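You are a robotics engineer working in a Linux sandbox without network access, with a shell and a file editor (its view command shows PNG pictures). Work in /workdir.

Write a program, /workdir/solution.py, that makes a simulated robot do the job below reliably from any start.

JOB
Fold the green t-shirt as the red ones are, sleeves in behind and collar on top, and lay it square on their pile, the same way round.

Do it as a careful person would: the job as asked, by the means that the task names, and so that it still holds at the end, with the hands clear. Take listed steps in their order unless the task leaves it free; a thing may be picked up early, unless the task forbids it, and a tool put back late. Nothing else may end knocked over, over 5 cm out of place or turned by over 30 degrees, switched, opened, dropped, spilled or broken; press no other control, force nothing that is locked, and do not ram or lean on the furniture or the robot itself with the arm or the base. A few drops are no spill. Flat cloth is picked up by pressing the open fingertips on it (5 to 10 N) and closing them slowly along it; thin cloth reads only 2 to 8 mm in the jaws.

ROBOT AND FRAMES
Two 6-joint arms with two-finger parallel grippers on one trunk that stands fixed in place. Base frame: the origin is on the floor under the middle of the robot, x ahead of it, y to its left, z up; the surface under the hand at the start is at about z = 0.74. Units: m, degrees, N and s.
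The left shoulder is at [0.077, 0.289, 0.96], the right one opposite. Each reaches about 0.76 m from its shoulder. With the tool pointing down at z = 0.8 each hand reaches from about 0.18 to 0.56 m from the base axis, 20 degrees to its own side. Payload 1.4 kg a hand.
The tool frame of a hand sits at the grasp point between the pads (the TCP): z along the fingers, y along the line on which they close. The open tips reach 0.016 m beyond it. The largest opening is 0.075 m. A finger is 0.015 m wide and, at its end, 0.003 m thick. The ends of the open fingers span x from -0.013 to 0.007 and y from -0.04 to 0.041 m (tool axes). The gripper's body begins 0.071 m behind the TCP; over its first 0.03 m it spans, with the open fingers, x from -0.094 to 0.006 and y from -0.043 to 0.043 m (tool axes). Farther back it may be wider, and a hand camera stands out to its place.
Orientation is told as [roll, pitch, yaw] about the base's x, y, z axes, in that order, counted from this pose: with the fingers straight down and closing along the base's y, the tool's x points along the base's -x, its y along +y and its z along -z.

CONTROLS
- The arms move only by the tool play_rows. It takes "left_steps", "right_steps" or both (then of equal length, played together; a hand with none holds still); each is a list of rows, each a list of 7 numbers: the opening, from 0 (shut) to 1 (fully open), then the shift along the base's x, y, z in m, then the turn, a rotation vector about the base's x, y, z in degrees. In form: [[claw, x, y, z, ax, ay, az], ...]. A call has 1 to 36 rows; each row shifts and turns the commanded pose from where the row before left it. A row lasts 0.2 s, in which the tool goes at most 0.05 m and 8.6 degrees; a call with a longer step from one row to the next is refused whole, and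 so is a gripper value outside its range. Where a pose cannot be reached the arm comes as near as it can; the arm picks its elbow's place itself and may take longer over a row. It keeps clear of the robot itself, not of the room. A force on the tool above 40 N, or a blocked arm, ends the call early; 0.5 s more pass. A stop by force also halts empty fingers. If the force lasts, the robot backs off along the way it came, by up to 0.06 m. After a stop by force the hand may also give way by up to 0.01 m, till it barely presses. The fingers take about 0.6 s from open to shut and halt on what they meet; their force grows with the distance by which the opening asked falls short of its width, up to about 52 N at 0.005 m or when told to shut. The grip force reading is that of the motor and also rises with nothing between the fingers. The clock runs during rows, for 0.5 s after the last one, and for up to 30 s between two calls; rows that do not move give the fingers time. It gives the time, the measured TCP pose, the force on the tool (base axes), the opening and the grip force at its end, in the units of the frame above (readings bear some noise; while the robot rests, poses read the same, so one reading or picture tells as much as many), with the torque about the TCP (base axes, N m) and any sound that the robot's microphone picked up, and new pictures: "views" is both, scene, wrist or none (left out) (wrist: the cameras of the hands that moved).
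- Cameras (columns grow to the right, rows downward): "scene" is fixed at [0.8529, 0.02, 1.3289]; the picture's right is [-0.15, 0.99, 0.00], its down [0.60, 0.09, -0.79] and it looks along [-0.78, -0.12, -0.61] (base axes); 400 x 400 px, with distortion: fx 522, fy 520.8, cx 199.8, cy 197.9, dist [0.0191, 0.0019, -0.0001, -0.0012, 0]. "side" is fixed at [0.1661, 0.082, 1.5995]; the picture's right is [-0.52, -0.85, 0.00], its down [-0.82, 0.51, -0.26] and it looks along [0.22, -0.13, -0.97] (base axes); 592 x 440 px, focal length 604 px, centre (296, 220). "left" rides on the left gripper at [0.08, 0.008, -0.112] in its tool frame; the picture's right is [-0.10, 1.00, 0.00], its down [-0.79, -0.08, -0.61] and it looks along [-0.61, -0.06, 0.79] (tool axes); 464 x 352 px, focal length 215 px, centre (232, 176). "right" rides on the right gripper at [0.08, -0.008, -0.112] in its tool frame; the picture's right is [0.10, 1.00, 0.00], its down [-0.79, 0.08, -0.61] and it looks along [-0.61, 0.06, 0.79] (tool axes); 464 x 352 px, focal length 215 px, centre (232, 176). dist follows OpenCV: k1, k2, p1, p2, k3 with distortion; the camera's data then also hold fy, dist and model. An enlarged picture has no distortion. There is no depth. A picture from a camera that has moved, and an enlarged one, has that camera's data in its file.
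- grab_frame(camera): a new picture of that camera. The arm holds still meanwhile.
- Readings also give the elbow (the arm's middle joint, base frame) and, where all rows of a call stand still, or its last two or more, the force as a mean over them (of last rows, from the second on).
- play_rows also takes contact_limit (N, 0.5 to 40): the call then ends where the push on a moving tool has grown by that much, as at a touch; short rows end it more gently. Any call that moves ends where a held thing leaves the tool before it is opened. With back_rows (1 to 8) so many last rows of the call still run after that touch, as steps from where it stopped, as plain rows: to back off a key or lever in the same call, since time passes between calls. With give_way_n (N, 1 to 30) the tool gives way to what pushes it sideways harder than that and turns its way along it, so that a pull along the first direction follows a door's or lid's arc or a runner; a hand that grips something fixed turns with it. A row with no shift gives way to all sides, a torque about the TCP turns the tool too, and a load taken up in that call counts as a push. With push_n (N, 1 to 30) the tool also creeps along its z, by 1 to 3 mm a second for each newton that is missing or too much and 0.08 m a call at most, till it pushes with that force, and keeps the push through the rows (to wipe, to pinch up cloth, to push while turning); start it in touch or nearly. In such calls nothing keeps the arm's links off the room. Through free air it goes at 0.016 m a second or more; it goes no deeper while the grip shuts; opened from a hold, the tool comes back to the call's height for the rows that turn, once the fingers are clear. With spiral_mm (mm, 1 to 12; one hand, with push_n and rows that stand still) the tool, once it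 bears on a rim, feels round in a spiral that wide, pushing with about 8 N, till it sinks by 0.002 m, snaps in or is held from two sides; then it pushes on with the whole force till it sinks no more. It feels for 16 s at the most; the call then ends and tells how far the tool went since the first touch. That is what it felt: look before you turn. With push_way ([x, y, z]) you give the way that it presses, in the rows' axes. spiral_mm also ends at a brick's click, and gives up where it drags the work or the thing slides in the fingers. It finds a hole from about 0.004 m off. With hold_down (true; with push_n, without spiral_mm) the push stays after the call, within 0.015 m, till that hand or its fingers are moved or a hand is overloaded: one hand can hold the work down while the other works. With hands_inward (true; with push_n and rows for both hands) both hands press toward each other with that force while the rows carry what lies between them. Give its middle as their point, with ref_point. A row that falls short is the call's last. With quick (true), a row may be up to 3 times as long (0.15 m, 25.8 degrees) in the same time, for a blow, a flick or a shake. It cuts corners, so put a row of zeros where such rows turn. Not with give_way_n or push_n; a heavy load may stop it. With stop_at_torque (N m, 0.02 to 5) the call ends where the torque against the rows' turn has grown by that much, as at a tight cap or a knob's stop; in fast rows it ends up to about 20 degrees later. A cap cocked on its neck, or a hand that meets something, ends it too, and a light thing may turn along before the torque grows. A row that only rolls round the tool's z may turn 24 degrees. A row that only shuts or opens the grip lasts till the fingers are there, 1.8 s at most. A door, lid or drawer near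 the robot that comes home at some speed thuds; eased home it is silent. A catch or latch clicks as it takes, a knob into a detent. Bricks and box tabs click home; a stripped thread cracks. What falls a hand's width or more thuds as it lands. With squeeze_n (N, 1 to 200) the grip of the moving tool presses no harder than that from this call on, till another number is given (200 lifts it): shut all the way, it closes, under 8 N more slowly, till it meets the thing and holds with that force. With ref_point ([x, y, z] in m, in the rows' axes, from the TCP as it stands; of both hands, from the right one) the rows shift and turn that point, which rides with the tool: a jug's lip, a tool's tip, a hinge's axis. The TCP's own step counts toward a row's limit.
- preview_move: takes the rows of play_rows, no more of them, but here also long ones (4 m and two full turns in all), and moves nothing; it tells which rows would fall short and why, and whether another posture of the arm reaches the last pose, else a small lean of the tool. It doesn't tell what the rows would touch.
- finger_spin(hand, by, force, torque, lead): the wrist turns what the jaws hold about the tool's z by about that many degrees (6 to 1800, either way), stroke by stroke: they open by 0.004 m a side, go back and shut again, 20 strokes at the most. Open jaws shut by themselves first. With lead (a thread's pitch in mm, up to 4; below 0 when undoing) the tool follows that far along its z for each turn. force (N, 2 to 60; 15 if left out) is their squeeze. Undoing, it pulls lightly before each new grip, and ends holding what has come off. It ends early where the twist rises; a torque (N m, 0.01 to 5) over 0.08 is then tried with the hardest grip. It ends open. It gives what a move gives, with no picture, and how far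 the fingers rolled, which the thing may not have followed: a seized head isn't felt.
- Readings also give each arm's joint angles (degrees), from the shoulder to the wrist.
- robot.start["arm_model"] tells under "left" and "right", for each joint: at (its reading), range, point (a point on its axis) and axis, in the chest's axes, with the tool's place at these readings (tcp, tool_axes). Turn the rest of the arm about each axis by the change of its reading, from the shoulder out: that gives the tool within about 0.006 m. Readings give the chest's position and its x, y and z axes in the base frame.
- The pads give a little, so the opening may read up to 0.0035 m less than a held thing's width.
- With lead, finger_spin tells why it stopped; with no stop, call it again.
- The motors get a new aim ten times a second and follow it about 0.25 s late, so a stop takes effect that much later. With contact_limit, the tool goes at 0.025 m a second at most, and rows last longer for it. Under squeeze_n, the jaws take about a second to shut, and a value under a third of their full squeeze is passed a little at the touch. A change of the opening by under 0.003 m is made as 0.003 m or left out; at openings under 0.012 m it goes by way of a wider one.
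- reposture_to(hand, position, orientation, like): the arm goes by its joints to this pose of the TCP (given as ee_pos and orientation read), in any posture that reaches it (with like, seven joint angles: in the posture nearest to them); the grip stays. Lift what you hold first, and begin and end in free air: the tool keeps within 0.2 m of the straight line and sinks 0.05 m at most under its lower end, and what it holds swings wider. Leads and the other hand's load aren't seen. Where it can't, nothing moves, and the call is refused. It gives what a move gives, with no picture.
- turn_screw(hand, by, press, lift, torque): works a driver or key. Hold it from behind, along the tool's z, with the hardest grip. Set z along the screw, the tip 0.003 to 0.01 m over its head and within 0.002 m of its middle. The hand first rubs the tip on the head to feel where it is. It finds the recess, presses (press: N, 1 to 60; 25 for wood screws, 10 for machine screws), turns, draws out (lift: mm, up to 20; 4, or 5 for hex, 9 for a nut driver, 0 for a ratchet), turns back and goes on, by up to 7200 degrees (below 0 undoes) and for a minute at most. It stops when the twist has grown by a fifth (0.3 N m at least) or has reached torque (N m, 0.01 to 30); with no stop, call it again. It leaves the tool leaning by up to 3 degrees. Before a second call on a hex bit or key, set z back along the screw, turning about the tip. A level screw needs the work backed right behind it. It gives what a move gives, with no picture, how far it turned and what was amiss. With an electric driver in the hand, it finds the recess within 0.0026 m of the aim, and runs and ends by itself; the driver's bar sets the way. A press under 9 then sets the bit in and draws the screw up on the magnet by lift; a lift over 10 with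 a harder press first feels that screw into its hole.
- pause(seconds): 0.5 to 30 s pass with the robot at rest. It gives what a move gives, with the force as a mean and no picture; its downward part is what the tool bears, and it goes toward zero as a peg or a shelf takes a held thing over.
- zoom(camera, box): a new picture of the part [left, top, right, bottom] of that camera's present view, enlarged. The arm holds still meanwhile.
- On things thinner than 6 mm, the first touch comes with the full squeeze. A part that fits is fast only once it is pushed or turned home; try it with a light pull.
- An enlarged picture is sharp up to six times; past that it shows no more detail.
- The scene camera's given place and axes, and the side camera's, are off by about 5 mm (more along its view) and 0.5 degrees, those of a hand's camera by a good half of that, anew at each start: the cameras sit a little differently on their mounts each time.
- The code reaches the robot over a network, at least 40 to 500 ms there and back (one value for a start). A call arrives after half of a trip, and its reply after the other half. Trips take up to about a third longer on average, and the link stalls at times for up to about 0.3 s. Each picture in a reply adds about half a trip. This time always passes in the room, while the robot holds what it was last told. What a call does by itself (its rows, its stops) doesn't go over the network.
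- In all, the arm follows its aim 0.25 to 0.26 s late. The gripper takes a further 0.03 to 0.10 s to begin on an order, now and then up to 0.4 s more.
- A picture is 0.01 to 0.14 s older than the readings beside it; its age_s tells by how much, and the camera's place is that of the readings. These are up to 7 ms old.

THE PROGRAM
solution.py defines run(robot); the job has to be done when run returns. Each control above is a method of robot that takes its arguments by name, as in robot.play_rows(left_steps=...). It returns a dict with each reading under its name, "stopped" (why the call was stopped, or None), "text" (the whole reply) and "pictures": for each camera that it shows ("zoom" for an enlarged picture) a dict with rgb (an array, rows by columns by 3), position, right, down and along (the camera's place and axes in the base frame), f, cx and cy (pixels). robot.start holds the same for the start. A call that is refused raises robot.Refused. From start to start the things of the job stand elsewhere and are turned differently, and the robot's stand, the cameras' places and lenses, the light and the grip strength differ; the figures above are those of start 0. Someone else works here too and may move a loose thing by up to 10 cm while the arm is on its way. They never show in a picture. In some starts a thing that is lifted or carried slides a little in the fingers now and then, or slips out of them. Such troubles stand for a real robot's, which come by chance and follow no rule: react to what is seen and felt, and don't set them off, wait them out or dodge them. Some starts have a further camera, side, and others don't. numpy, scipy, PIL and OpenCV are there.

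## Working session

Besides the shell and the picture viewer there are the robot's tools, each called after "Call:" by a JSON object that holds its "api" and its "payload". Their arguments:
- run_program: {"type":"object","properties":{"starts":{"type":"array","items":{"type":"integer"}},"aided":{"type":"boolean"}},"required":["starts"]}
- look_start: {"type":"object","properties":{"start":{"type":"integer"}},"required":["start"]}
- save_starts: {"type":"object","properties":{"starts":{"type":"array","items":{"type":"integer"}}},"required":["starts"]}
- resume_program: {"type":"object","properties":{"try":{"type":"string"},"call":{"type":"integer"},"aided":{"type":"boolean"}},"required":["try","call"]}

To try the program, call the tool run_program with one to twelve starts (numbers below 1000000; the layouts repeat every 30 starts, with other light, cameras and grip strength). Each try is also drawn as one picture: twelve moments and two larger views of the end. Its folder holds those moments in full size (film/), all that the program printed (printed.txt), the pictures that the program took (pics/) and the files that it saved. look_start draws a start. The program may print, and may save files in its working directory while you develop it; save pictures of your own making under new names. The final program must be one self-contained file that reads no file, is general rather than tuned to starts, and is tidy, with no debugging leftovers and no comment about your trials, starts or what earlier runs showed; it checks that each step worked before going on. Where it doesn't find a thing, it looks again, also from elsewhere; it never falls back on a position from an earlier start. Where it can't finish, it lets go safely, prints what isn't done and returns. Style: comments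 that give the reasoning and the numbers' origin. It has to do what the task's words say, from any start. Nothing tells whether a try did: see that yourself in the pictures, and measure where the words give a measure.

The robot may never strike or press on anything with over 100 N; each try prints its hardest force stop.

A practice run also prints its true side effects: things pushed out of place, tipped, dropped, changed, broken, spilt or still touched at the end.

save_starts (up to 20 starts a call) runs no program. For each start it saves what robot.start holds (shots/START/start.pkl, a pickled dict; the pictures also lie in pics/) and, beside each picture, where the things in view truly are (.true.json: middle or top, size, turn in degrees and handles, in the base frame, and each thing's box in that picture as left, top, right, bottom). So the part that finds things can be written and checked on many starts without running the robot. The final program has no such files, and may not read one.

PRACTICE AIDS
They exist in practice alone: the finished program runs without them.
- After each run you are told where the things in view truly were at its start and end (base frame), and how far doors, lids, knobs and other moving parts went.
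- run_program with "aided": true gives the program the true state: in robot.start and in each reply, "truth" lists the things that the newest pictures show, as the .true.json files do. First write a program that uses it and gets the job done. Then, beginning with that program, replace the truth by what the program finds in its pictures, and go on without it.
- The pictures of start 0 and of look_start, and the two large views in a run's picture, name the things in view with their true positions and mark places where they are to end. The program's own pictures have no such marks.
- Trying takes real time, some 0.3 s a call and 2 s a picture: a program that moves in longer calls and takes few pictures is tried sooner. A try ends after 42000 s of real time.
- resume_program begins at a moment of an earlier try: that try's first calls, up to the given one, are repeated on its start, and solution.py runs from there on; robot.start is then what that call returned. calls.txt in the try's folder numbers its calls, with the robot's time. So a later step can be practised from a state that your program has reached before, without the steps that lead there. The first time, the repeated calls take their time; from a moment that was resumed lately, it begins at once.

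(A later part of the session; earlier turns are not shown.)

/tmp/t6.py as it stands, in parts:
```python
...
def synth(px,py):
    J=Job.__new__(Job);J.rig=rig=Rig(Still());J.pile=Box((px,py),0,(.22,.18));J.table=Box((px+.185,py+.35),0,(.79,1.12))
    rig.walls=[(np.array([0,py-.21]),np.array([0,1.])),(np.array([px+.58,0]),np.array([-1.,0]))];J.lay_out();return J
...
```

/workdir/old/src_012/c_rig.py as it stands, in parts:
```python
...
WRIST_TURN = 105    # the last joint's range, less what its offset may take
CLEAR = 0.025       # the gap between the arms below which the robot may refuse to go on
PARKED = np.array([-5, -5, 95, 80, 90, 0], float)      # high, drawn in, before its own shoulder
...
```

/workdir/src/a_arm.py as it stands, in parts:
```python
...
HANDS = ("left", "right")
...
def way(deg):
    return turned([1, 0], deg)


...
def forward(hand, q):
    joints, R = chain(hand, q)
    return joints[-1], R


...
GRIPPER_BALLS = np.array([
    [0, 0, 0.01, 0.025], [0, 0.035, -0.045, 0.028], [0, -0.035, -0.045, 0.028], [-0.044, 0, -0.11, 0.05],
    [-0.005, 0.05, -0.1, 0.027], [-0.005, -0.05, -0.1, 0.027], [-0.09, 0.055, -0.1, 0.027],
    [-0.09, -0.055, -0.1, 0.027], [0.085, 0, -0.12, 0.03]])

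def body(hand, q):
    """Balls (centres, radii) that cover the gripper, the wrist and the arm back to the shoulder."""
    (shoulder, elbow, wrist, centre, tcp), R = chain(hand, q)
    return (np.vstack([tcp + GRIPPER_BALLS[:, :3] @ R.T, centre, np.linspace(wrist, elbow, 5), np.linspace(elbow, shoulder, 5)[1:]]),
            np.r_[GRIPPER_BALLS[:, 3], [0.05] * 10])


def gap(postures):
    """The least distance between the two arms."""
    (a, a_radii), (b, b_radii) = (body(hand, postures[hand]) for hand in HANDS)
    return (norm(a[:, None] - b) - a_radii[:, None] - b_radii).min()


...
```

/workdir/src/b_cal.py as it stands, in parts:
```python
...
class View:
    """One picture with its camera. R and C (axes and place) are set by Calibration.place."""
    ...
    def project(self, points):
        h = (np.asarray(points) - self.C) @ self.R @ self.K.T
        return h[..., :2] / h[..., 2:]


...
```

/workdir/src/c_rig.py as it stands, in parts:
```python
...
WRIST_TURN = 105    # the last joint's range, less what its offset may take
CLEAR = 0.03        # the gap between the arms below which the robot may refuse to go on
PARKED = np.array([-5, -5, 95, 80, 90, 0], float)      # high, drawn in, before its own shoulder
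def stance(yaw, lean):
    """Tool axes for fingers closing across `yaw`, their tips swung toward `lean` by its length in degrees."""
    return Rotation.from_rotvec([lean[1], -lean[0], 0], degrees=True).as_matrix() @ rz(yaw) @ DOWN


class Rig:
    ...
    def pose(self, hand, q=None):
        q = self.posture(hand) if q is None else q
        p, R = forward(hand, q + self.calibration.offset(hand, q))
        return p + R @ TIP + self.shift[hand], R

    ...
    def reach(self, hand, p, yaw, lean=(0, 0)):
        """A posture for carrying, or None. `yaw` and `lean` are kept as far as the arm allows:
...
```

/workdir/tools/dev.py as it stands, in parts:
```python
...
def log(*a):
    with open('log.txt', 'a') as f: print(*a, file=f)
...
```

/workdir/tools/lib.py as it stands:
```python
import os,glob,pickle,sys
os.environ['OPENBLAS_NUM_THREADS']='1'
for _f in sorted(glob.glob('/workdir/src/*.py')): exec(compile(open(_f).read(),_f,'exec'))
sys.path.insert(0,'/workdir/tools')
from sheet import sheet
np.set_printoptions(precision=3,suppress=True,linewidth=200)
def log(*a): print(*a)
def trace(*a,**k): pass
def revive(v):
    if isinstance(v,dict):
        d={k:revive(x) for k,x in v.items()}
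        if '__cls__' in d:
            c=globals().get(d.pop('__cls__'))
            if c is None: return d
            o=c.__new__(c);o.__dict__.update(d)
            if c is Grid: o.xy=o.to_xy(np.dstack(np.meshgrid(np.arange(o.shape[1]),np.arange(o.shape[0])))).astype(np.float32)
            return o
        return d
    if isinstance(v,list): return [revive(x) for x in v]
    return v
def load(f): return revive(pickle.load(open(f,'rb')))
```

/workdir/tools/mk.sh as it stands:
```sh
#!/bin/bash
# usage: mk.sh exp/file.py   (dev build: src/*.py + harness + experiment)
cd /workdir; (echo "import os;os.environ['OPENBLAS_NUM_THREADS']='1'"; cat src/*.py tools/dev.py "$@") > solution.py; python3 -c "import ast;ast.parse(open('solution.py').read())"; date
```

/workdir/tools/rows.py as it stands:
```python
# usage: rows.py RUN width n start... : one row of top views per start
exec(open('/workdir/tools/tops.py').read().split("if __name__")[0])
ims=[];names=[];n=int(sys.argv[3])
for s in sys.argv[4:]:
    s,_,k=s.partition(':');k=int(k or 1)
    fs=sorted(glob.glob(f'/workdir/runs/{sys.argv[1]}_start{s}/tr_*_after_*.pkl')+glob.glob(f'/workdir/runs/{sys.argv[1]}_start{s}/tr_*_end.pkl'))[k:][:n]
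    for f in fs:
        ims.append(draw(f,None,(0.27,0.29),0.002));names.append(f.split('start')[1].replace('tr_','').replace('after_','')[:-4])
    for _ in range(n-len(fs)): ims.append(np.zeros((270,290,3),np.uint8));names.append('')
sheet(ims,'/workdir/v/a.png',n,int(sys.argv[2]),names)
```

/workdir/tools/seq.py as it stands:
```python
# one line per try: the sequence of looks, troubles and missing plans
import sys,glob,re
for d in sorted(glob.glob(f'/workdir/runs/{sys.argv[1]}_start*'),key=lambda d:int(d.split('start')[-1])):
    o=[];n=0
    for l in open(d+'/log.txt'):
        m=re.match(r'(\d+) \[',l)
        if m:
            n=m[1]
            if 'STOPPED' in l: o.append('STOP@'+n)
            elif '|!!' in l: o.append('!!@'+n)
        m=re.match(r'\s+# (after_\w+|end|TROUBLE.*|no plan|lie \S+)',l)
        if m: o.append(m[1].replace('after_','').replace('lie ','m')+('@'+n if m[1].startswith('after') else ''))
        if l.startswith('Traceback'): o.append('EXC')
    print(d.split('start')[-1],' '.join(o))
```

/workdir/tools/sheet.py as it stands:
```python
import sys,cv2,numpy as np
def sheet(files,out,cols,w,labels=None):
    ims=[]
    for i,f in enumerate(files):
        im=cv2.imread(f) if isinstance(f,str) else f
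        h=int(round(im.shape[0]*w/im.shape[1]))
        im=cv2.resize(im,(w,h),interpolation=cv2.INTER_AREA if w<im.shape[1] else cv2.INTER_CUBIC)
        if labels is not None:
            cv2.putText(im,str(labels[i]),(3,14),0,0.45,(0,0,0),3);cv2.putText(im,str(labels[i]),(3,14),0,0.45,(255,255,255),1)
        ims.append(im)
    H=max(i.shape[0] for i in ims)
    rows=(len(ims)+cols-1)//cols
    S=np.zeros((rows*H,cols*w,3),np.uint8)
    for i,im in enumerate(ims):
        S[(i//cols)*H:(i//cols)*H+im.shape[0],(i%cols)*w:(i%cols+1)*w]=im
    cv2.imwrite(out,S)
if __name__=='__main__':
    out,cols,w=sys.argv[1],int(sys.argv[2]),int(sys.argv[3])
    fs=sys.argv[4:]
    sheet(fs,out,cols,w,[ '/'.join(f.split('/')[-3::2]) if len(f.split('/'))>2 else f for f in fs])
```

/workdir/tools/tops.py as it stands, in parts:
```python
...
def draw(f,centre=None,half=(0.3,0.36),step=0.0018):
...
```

```bash
cd /workdir && cat > /tmp/t10.py <<'E'
exec(open('/workdir/tools/lib.py').read())
ims=[]
for n in (0,3,12,15,21,24,29,1,9,22,7):
    d=pickle.load(open(f'shots/{n}/start.pkl','rb'))
    for cam in ('scene','side'):
        if cam not in d['pictures']: continue
        v=View(cam,d['pictures'][cam])
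        for h in HANDS:
            q=np.delete(d[h+'_joint angles'],2);p,R=forward(h,q)
            c=v.project(p+R@[-.02,0,-.09]);dist=(p-v.C)@v.R[:,2];r=int(v.K[0,0]*.16/dist)
            if min(c[0]-r*.7,c[1]-r*.7,v.rgb.shape[1]-c[0]-r*.7,v.rgb.shape[0]-c[1]-r*.7)<0 or r<70: continue
            s=330/(2*r);A=np.array([[s,0,165-s*c[0]],[0,s,165-s*c[1]]])
            im=cv2.warpAffine(v.rgb[...,::-1],A,(330,330),flags=cv2.INTER_CUBIC);im=((im/255.)**.55*255).astype(np.uint8)
            for b in GRIPPER_BALLS:
                w=p+R@b[:3];u=A@np.r_[v.project(w),1];cv2.circle(im,tuple(u.round().astype(int).tolist()),int(s*v.K[0,0]*b[3]/((w-v.C)@v.R[:,2])),(0,255,255),1)
            box=np.array([[-.094,-.043],[.006,-.043],[.006,.043],[-.094,.043]])
            for z in (-.071,-.101):
                u=(A@np.c_[v.project(p+np.c_[box,[z]*4]@R.T),np.ones(4)].T).T;cv2.polylines(im,[u.round().astype(np.int32)],True,(0,0,255),1)
            ims.append(im)
print(len(ims));sheet(ims[:8],'v/a.png',4,330)
E
python3 /tmp/t10.py
```

```text
24
```

View /workdir/v/a.png

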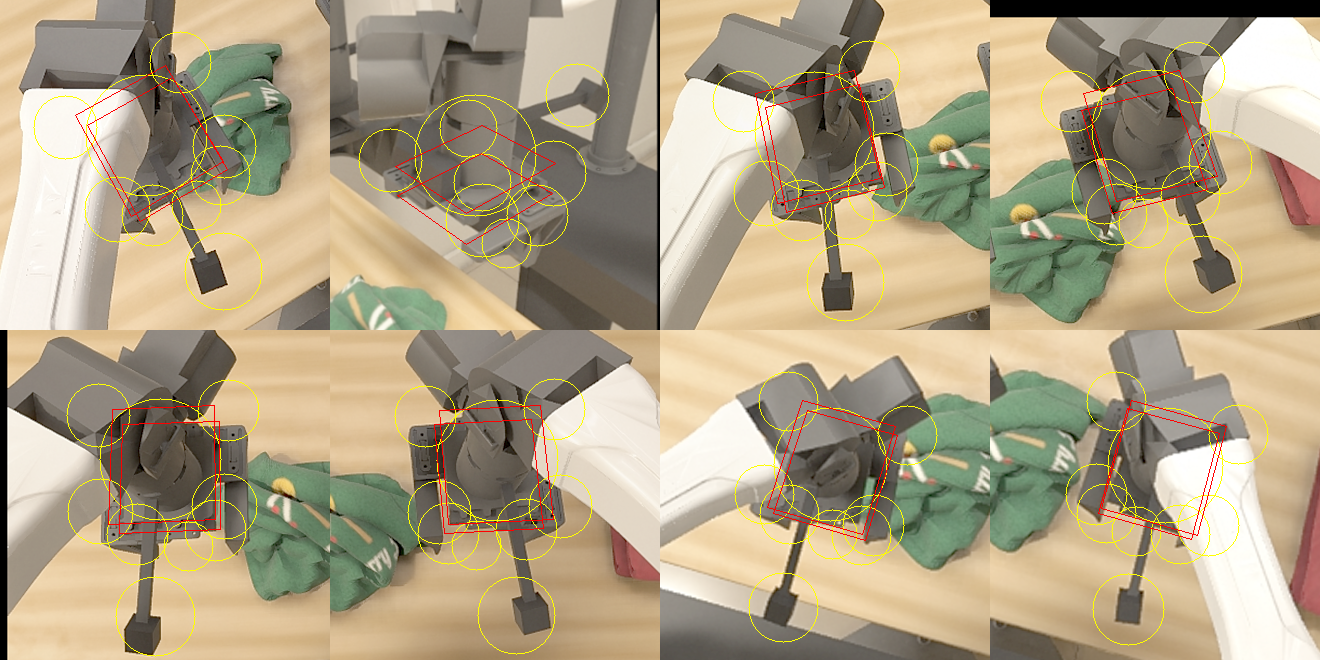

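```bash
cd /workdir && python3 - <<'E'
s=open('src/a_arm.py').read()
s=s.replace("""    [0, 0, 0.01, 0.025], [0, 0.035, -0.045, 0.028], [0, -0.035, -0.045, 0.028], [-0.044, 0, -0.11, 0.05],
    [-0.005, 0.05, -0.1, 0.027], [-0.005, -0.05, -0.1, 0.027], [-0.09, 0.055, -0.1, 0.027],
    [-0.09, -0.055, -0.1, 0.027], [0.085, 0, -0.12, 0.03]])""","""    [0, 0, 0.01, 0.02], [0, 0.035, -0.045, 0.018], [0, -0.035, -0.045, 0.018], [-0.044, 0, -0.11, 0.054],
    [-0.005, 0.045, -0.09, 0.02], [-0.005, -0.045, -0.09, 0.02], [-0.085, 0.045, -0.095, 0.015],
    [-0.085, -0.045, -0.095, 0.015], [0.085, 0, -0.12, 0.025]])""")
s=s.replace("np.r_[GRIPPER_BALLS[:, 3], [0.05] * 10])","np.r_[GRIPPER_BALLS[:, 3], [0.06] * 10])")
open('src/a_arm.py','w').write(s)
s=open('src/c_rig.py').read()
s=s.replace("CLEAR = 0.03 ","CLEAR = 0.02 ")
open('src/c_rig.py','w').write(s)
E
cat > /tmp/t7.py <<'E'
exec(open('/tmp/t6.py').read().split("if __name__")[0])
S=pickle.load(open('data/armarm.pkl','rb'));y=np.array([s[1] for s in S]);G=np.array([gap(q) for q,_,_ in S]);print('refused',np.percentile(G[y==1],[50,75,95,98,100]))
J=synth(.41,-.43);rig=J.rig
res=[]
for xc,yc in ((.36,0),(.40,0),(.36,-.08),(.40,-.08),(.44,-.08)):
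  res=[]
  for role,yl,yr,tl,tr in itertools.product((1,-1),(-90,-45,0),(90,45,0,-45,-90),(0,15,30),(0,15,30)):
    gs=[];ex=0
    for a in np.radians([0,30,60,90,120,150,180]):
        yy=yc-.19*math.cos(a);z=.75+.15*math.sin(a)
        ql=rig.reach('left',np.array([xc-role*.072,yy,z]),yl,tl*way(yl));qr=rig.reach('right',np.array([xc+role*.072,yy,z]),yr,tr*way(yr))
        if ql is None or qr is None: break
        for h,q,yw,t in (('left',ql,yl,tl),('right',qr,yr,tr)):
            ex=max(ex,np.degrees(Rotation.from_matrix(rig.pose(h,q)[1]@stance(yw,t*way(yw)).T).magnitude()))
        gs.append(gap({'left':ql,'right':qr}))
    else: res.append((min(gs),role,yl,yr,tl,tr,round(ex),np.array(gs)))
  print(xc,yc)
  for r in sorted(res,key=lambda r:-r[0])[:4]: print('  ',r[1:])
  for r in sorted([r for r in res if r[2]==0 and r[3]==0],key=lambda r:-r[0])[:1]: print('  00',r[1:])
  for r in sorted([r for r in res if r[4]+r[5]<=15],key=lambda r:-r[0])[:2]: print('  up',r[1:])
E
python3 /tmp/t7.py
```

```text
refused [-0.011  0.004  0.024  0.031  0.038]
0.36 0
   (1, -90, 90, 30, 30, 4, array([0.031, 0.031, 0.031, 0.03 , 0.03 , 0.027, 0.026]))
   (-1, -90, 90, 30, 30, 4, array([0.026, 0.027, 0.03 , 0.03 , 0.031, 0.031, 0.031]))
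   (1, -45, 90, 30, 30, 8, array([0.021, 0.027, 0.026, 0.026, 0.025, 0.023, 0.017]))
   (-1, -90, 45, 30, 30, 8, array([0.017, 0.023, 0.025, 0.026, 0.026, 0.027, 0.021]))
  00 (1, 0, 0, 15, 15, 17, array([-0.05 , -0.045, -0.047, -0.05 , -0.046, -0.032, -0.037]))
  up (1, -45, -90, 15, 0, 42, array([ 0.005, -0.007,  0.004,  0.01 ,  0.015, -0.   , -0.006]))
  up (1, -90, -90, 15, 0, 42, array([ 0.003, -0.008,  0.002,  0.021,  0.021,  0.002, -0.002]))
0.4 0
   (1, -45, 45, 30, 15, 20, array([0.031, 0.027, 0.028, 0.026, 0.021, 0.021, 0.021]))
   (-1, -45, 45, 15, 30, 20, array([0.021, 0.021, 0.021, 0.026, 0.028, 0.027, 0.031]))
   (1, -45, 45, 30, 30, 5, array([0.017, 0.018, 0.019, 0.02 , 0.02 , 0.019, 0.018]))
   (-1, -45, 45, 30, 30, 5, array([0.018, 0.019, 0.02 , 0.02 , 0.019, 0.018, 0.017]))
  00 (1, 0, 0, 30, 0, 32, array([-0.019, -0.02 , -0.007, -0.016, -0.016, -0.009, -0.012]))
  up (1, -90, -90, 15, 0, 42, array([ 0.001, -0.016, -0.004,  0.013,  0.013, -0.005, -0.01 ]))
  up (1, -45, -90, 15, 0, 42, array([ 0.004, -0.014, -0.001,  0.008,  0.015, -0.01 , -0.016]))
0.36 -0.08
   (1, -90, 90, 30, 30, 1, array([0.032, 0.031, 0.031, 0.031, 0.03 , 0.03 , 0.031]))
   (1, -45, -90, 30, 0, 33, array([0.029, 0.031, 0.036, 0.04 , 0.044, 0.032, 0.028]))
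   (-1, -45, 45, 0, 30, 45, array([0.031, 0.033, 0.025, 0.023, 0.03 , 0.043, 0.028]))
   (-1, -45, 45, 15, 30, 31, array([0.026, 0.027, 0.023, 0.023, 0.027, 0.029, 0.024]))
  00 (-1, 0, 0, 0, 15, 42, array([-0.007, -0.003, -0.021, -0.041, -0.034, -0.03 , -0.046]))
  up (1, -45, -90, 15, 0, 33, array([ 0.027,  0.023, -0.009,  0.008,  0.01 ,  0.012,  0.013]))
  up (1, -90, -90, 15, 0, 33, array([ 0.04 ,  0.025, -0.01 ,  0.007,  0.026,  0.031,  0.029]))
0.4 -0.08
   (1, -90, 90, 30, 30, 5, array([0.035, 0.034, 0.031, 0.031, 0.03 , 0.03 , 0.03 ]))
   (1, -45, 90, 30, 30, 4, array([0.033, 0.029, 0.027, 0.026, 0.025, 0.025, 0.026]))
   (-1, -45, 45, 15, 30, 37, array([0.027, 0.026, 0.02 , 0.021, 0.027, 0.028, 0.029]))
   (1, -45, 45, 30, 30, 4, array([0.025, 0.019, 0.019, 0.019, 0.02 , 0.02 , 0.02 ]))
  00 (-1, 0, 0, 0, 30, 49, array([ 0.004,  0.006, -0.001, -0.016, -0.012,  0.004, -0.013]))
  up (1, -45, -90, 15, 0, 32, array([0.034, 0.029, 0.   , 0.003, 0.008, 0.012, 0.014]))
  up (1, -90, -90, 15, 0, 32, array([ 0.047,  0.031,  0.003, -0.   ,  0.017,  0.024,  0.02 ]))
0.44 -0.08
   (1, -90, 90, 30, 30, 10, array([0.038, 0.036, 0.031, 0.03 , 0.028, 0.022, 0.023]))
   (1, -45, 90, 30, 30, 8, array([0.039, 0.034, 0.027, 0.026, 0.023, 0.018, 0.018]))
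   (1, -45, 45, 30, 30, 8, array([0.034, 0.029, 0.016, 0.019, 0.02 , 0.02 , 0.02 ]))
   (1, -90, 90, 15, 30, 23, array([0.054, 0.047, 0.018, 0.006, 0.018, 0.023, 0.023]))
  00 (-1, 0, 0, 0, 30, 58, array([ 0.005,  0.   , -0.   , -0.012, -0.02 , -0.008, -0.005]))
  up (1, -90, -90, 15, 0, 32, array([ 0.056,  0.039,  0.009, -0.009,  0.014,  0.013,  0.011]))
  up (1, -45, -90, 15, 0, 32, array([ 0.042,  0.036,  0.009, -0.01 ,  0.008,  0.015,  0.011]))
```

```bash
cd /workdir && cat > exp/e10.py <<'E'
@guarded
def run(robot):
    log(os.getcwd(), time.time(), list(robot.start), list(robot.start.get('pictures',{})))
    time.sleep(25)
    log(time.time())
E
tools/mk.sh exp/e10.py; head -12 runs/015_start21/calls.txt | cut -c1-200; sed -n '118,124p' runs/015_start21/calls.txt | cut -c1-200
```

```text
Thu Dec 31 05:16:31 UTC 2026
1 0.9 s reposture_to
2 1.9 s reposture_to
3 3.3 s play_rows
4 3.3 s grab_frame
5 3.5 s grab_frame
6 4.7 s play_rows
7 4.8 s grab_frame
8 4.9 s grab_frame
9 6.7 s play_rows
10 6.8 s grab_frame
11 6.9 s grab_frame
12 8.1 s play_rows
118 147.8 s grab_frame
119 149.8 s play_rows
120 152.7 s play_rows
121 152.8 s grab_frame
122 152.9 s grab_frame
123 155.3 s play_rows
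124 155.4 s grab_frame
```

Call:
{"api": "resume_program", "payload": {"try": "015_start21", "call": 3, "aided": true}}

```text
start 21: the program ran to its end; ended at 3 s after 0 calls; force stops 0; side effects: none; picture: runs/016_start21/film.png
truly, at the start (base frame, m): green t-shirt middle [0.409, -0.04, 0.767], its own corners (two of the hem, then the upper outer ends) [[0.399, 0.046, 0.742], [0.4, 0.004, 0.742], [0.46, -0.09, 0.741], [0.359, 0.022, 0.751]], the middle of its top edge [0.404, 0.053, 0.743], 24% lying open; folded red t-shirt middle [0.41, -0.431, 0.771], turned -89.0 degrees
truly, at the end (base frame, m): green t-shirt middle [0.409, -0.04, 0.767], its own corners (two of the hem, then the upper outer ends) [[0.399, 0.046, 0.742], [0.4, 0.004, 0.742], [0.46, -0.09, 0.741], [0.359, 0.022, 0.751]], the middle of its top edge [0.404, 0.053, 0.743], 24% lying open; folded red t-shirt middle [0.41, -0.431, 0.771], turned -89.0 degrees; folded red t-shirt middle [0.42, -0.427, 0.75], turned -91.0 degrees
```

Call:
{"api": "resume_program", "payload": {"try": "015_start4", "call": 3, "aided": true}}

```text
start 4: the program ran to its end; ended at 4 s after 0 calls; force stops 0; side effects: none; picture: runs/017_start4/film.png
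truly, at the start (base frame, m): green t-shirt middle [0.371, -0.178, 0.767], its own corners (two of the hem, then the upper outer ends) [[0.358, -0.092, 0.742], [0.36, -0.134, 0.742], [0.424, -0.225, 0.741], [0.318, -0.118, 0.751]], the middle of its top edge [0.362, -0.085, 0.743], 24% lying open
truly, at the end (base frame, m): green t-shirt middle [0.371, -0.178, 0.767], its own corners (two of the hem, then the upper outer ends) [[0.358, -0.092, 0.742], [0.36, -0.134, 0.742], [0.424, -0.225, 0.741], [0.318, -0.118, 0.751]], the middle of its top edge [0.362, -0.085, 0.743], 24% lying open
```

```bash
cd /workdir && cat runs/016_start21/log.txt runs/017_start4/log.txt | cut -c1-700; cat runs/016_start21/calls.txt
```

```text
   T {'own_corners': [[0.399, 0.046, 0.742], [0.4, 0.004, 0.742], [0.46, -0.09, 0.741], [0.359, 0.022, 0.751]], 'neck': [0.404, 0.053, 0.743], 'lies_open': 0.24, 'top_z': 0.816}
/workdir/runs/016_start21 1798694241.5435743 ['stopped', 'text', 'time', 'left_ee_pos', 'left_orientation', 'left_ft_force', 'left_mean force', 'left_wrist_torque', 'left_gripper_width', 'left_gripper_force', 'left_joint angles', 'left_elbow', 'right_ee_pos', 'right_orientation', 'right_ft_force', 'right_mean force', 'right_wrist_torque', 'right_gripper_width', 'right_gripper_force', 'right_joint angles', 'right_elbow', "left joints allow a turn about the tool's z of", "right joints allow a turn about the tool's z of", 'chest position', 'chest axes', 'truth', 'pictures', 'arm_model'] []
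1798694266.5438168
   T {'own_corners': [[0.358, -0.092, 0.742], [0.36, -0.134, 0.742], [0.424, -0.225, 0.741], [0.318, -0.118, 0.751]], 'neck': [0.362, -0.085, 0.743], 'lies_open': 0.24, 'top_z': 0.816}
/workdir/runs/017_start4 1798694308.7408423 ['stopped', 'text', 'time', 'left_ee_pos', 'left_orientation', 'left_ft_force', 'left_mean force', 'left_wrist_torque', 'left_gripper_width', 'left_gripper_force', 'left_joint angles', 'left_elbow', 'right_ee_pos', 'right_orientation', 'right_ft_force', 'right_mean force', 'right_wrist_torque', 'right_gripper_width', 'right_gripper_force', 'right_joint angles', 'right_elbow', "left joints allow a turn about the tool's z of", "right joints allow a turn about the tool's z of", 'chest position', 'chest axes', 'truth', 'pictures', 'arm_model'] []
1798694333.7410755
1 0.9 s reposture_to
2 1.9 s reposture_to
3 3.3 s play_rows
```

```bash
cd /workdir; python3 tools/seq.py 015 | cut -c1-420; python3 tools/rows.py 015 215 6 21 4 5 3 8 0
```

```text
0 start@53 m0.27 spread@73 m0.73 hem@84 m0.97 side@95 m0.84 TROUBLE a place on the way is out of reach side@108 m0.84 side@119 m0.88 spread@140 m0.63 side@151 m0.76 no plan no plan spread@171 m0.74 side@183 m0.64
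1 start@53 m0.3 spread@74 m0.62 hem@85 m1.17 side@97 m0.87 no plan side@111 m0.84 TROUBLE the fingers missed the cloth !!@122 side@130 m0.86 spread@152 m0.9 side@164 m0.58 spread@185 m0.9 no plan spread@210 m0.53
2 start@57 m0.28 spread@78 m0.65 side@93 m0.55 TROUBLE the fingers missed the cloth !!@102 side@110 m0.72 TROUBLE the fingers missed the cloth !!@119 side@127 m0.78 no plan no plan spread@147 m0.47 no plan no plan spread@167 m0.83 hem@181 m0.67 hem@191 m0.71 side@201 m0.66
3 start@53 m0.27 spread@74 m0.63 hem@85 m0.84 side@96 m0.97 over@107 m0.83 strip@121 half@134 TROUBLE the cloth isn't where it was seen end EXC
4 start@53 m0.28 spread@74 m0.53 side@86 m0.72 hem@98 m1.06 side@109 m1.29 over@121 m0.81 strip@135 half@148 end end
5 start@53 m0.27 spread@74 m0.62 side@86 m0.85 side@98 m0.8 over@110 m0.48 strip@124 half@137 end end
6 start@53 m0.27 spread@75 m0.49 side@86 m0.69 side@98 m0.6 hem@110 m1.07 no plan side@121 m1.09 side@133 m0.68 no plan no plan spread@153 m0.77 TROUBLE the fingers missed the cloth !!@162 side@167 m0.78 STOP@175 side@183 m0.44
7 start@55 m0.29 spread@76 m0.33 spread@96 m0.36 spread@116 m0.67 side@128 m0.75 STOP@133 side@148 m0.38 spread@168 m0.42 spread@189 m0.45 hem@200 m0.51 no plan spread@221 m0.76 no plan
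8 start@53 m0.29 spread@77 m0.55 TROUBLE the fingers missed the cloth !!@86 hem@91 m0.54 STOP@96 hem@101 m0.47 spread@122 m0.42 no plan spread@142 m0.86 hem@153 m0.85 side@164 m1.17 over@176 m0.71 strip@190 TROUBLE the fingers missed the cloth
9 start@53 m0.26 spread@76 m0.64 hem@88 m1.12 side@98 m1.03 over@110 m0.51 hem@122 m0.7 hem@133 m0.74 spread@154 m0.37 spread@174 m0.97 hem@186 m0.95
15 start@53 m0.28 spread@74 m0.35 spread@94 m0.65 spread@120 m0.66 side@132 m0.73 side@144 m0.71 no plan no plan spread@166 m0.73 no plan spread@187 m0.86 no plan spread@208 m0.82 hem@219 m1.17
21 start@53 m0.27 spread@75 m0.58 hem@86 m1.07 side@97 m1.16 over@108 m0.9 strip@122 half@135 end end
```

View /workdir/v/a.png

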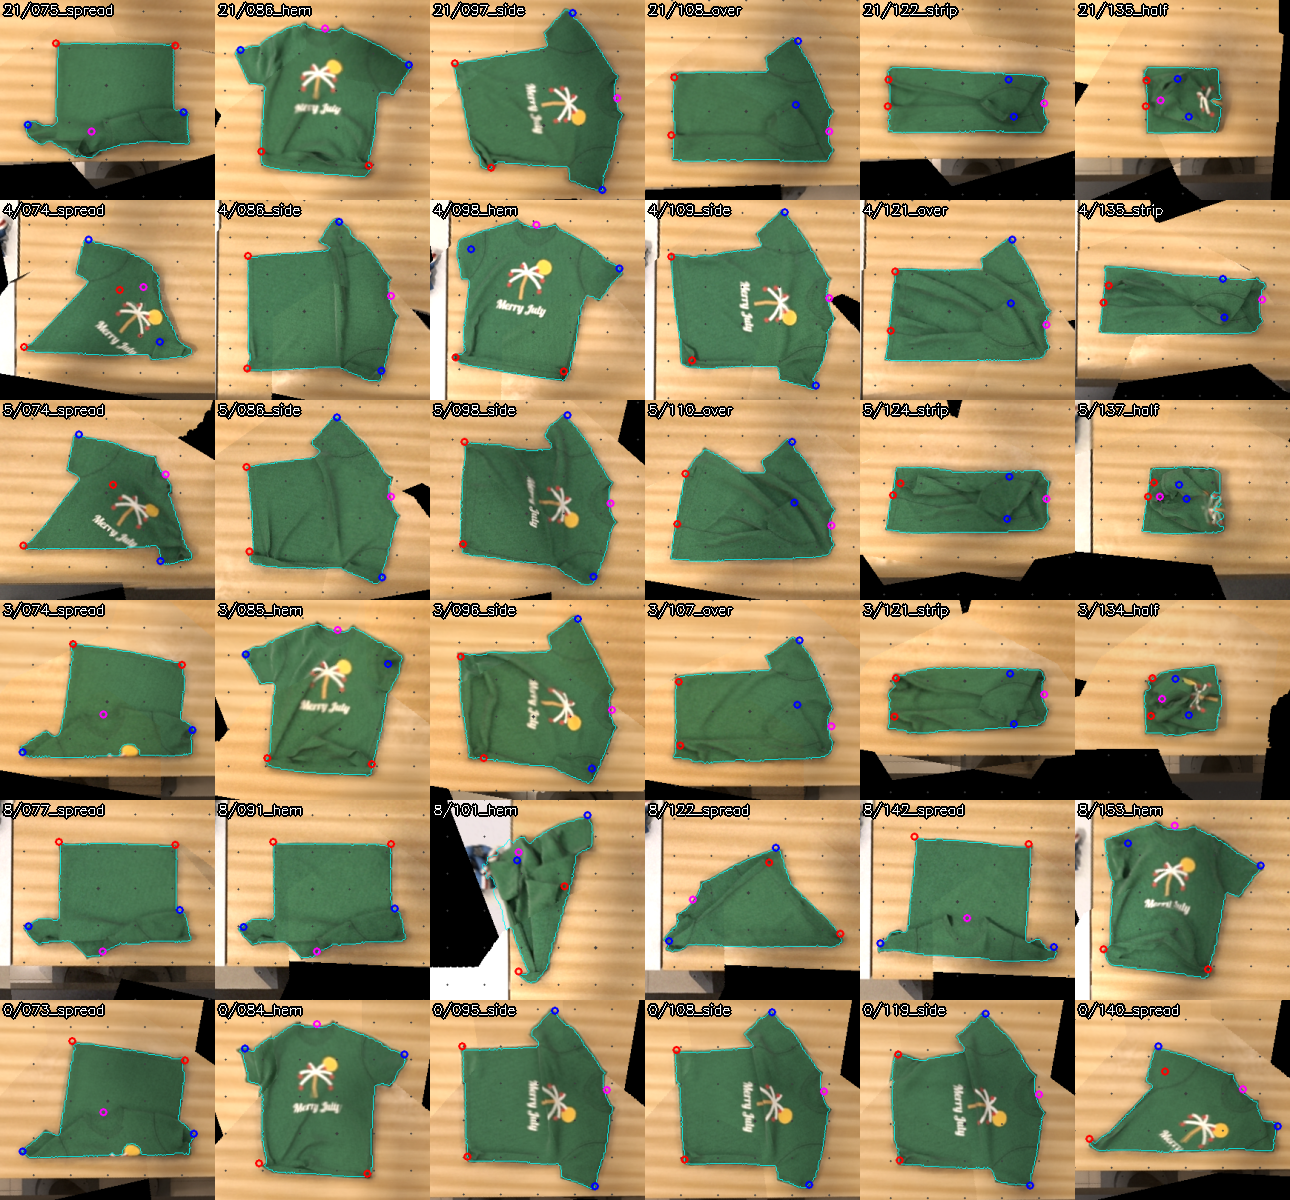

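```bash
cd /workdir && python3 tools/rows.py 015 165 8 1 2 6 7 9 15; for s in 21 4 5 3 8 9; do grep -A12 "turn_over?" runs/015_start$s/log.txt | grep -B100 -m1 -A0 xxxx; awk '/turn_over\?/{t=$0} /# pinched/{p=$0} /after_over/{print FILENAME, substr(p,14,230)}' runs/015_start$s/log.txt; done
```

```text
runs/015_start21/log.txt {'left': (array([0.506, 0.202, 0.741]), array([0.505, 0.204]), -80, 0.0, 0.0036), 'right': (array([ 0.563, -0.147,  0.742]), array([ 0.566, -0.146]), 85, 13.0, 0.003)}
runs/015_start4/log.txt {'left': (array([0.517, 0.168, 0.74 ]), array([0.517, 0.167]), -83, 0.0, 0.0022), 'right': (array([ 0.555, -0.182,  0.74 ]), array([ 0.556, -0.183]), 97, 0.0, 0.0036)}
runs/015_start5/log.txt {'left': (array([0.526, 0.145, 0.74 ]), array([0.527, 0.145]), -91, 0.0, 0.0017), 'right': (array([ 0.521, -0.178,  0.743]), array([ 0.521, -0.178]), 89, 0.0, 0.0026)}
runs/015_start3/log.txt {'left': (array([0.507, 0.172, 0.74 ]), array([0.502, 0.175]), -88, 0.0, 0.0026), 'right': (array([ 0.512, -0.168,  0.743]), array([ 0.511, -0.168]), 92, 0.0, 0.0029)}
runs/015_start8/log.txt {'left': (array([0.504, 0.175, 0.739]), array([0.505, 0.175]), -81, 0.0, 0.0022), 'right': (array([ 0.551, -0.173,  0.741]), array([ 0.552, -0.172]), 99, 0.0, 0.0028)}
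runs/015_start9/log.txt {'left': (array([0.511, 0.175, 0.742]), array([0.511, 0.175]), -82, 0.0, 0.002), 'right': (array([ 0.555, -0.147,  0.742]), array([ 0.557, -0.147]), 98, 0.0, 0.0031)}
```

View /workdir/v/a.png

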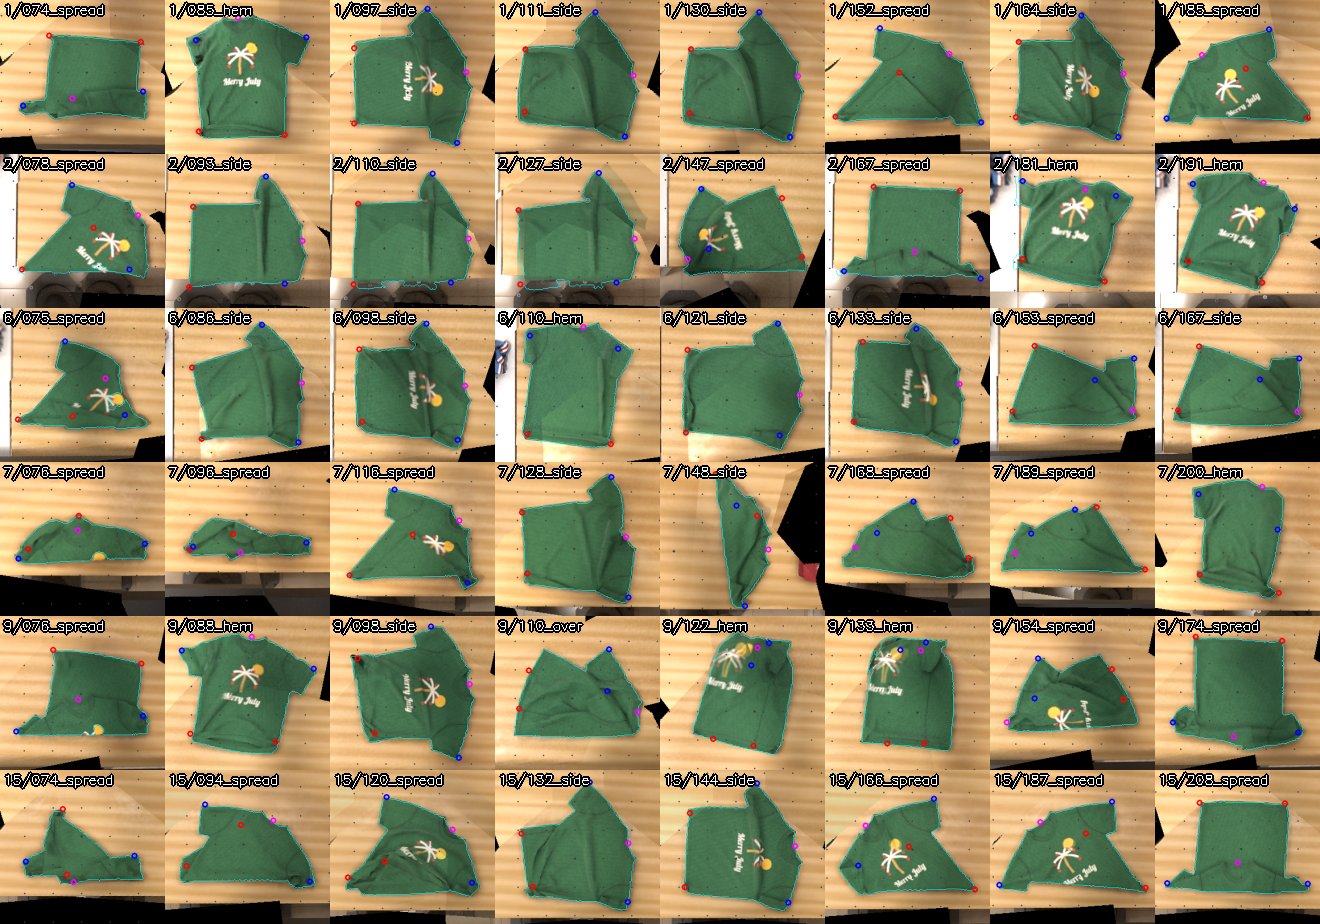

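```bash
cd /workdir && grep -n "lead\|def lay_by_side" -A0 old/src_012/*.py | head; for d in runs/012_*; do awk -v d=$d '/# side/{s=1} /# (look|after)/{if(s){print d, $0; s=0}}' $d/log.txt | head -3; done | head -30; ls runs/012_start0 | grep tr_
```

```text
old/src_012/f_job.py:32:    def lay_way(self, points, span, end, drop, lead):
--
old/src_012/f_job.py:34:        They end at x = `end`, the right hand `lead` ahead of the left along the cloth."""
--
old/src_012/f_job.py:38:        width = math.sqrt(max(span**2 - lead**2, 0.01))
--
old/src_012/f_job.py:42:                ahead = -side * lead / 2 * share * np.array([-math.cos(math.radians(slope)), 0, math.sin(math.radians(slope))])
--
old/src_012/f_job.py:55:    def lay(self, spots, points, span, end, drop, lead=0):
--
tr_016_room.pkl
tr_020_heap.pkl
tr_022_hover.pkl
tr_026_trail.pkl
tr_027_hover.pkl
tr_034_laid.pkl
tr_035_hover.pkl
tr_042_laid.pkl
tr_043_hover.pkl
tr_051_laid.pkl
tr_052_hover.pkl
tr_059_over.pkl
tr_060_hover.pkl
tr_069_strip.pkl
```

```bash
cd /workdir && grep -n "lay_by_side" -A22 old/src_012/f_job.py | grep -n "lead\|pinch_and\|0\.0" | head -5; grep -n "lead" exp/e8.py; python3 - <<'E'
import glob,re
exec(open('/workdir/tools/tops.py').read().split("if __name__")[0])
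fs=[]
for d in sorted(glob.glob('runs/012_*')):
    L=open(d+'/log.txt').read().split('\n');s=False;n=0
    for l in L:
        m=re.match(r'(\d+) \[',l)
        if m: n=int(m[1])
        if re.search(r'# (by_?side|side)',l): s=True
        if '# laid' in l:
            if s: fs+=glob.glob(f'{d}/tr_{n:03d}_laid.pkl')
            s=False
print(len(fs))
if fs: sheet([draw(f,None,(0.27,0.29),0.002) for f in fs[:16]],'v/a.png',8,165,[f.split('start')[1][:9] for f in fs])
else: print(set(re.findall(r'# (\w+)',open('runs/012_start0/log.txt').read())))
E
```

```text
11:138-                face_up = (lie.print_shows() > 0.001) != flips
16:143-            if self.pinch_and_lay({"left": self.corner_grip(hem), "right": self.corner_grip(tip)}, 0.3, 0.265, 0.42, OPT["lead"]):
4:    OPT.update(lead=(0.05,0.02)[V%2],line=(0.4,0.55)[V//2%2],inset=(0.010,0.018)[V//4%2],rib=(0,90)[V//8%2],lean=(45,20)[V//16%2],end=(1,1,-1)[V%3],rise=(0.75,0.45,0.6)[V%3],carry=(0.012,0.025)[V//3%2])
19
```

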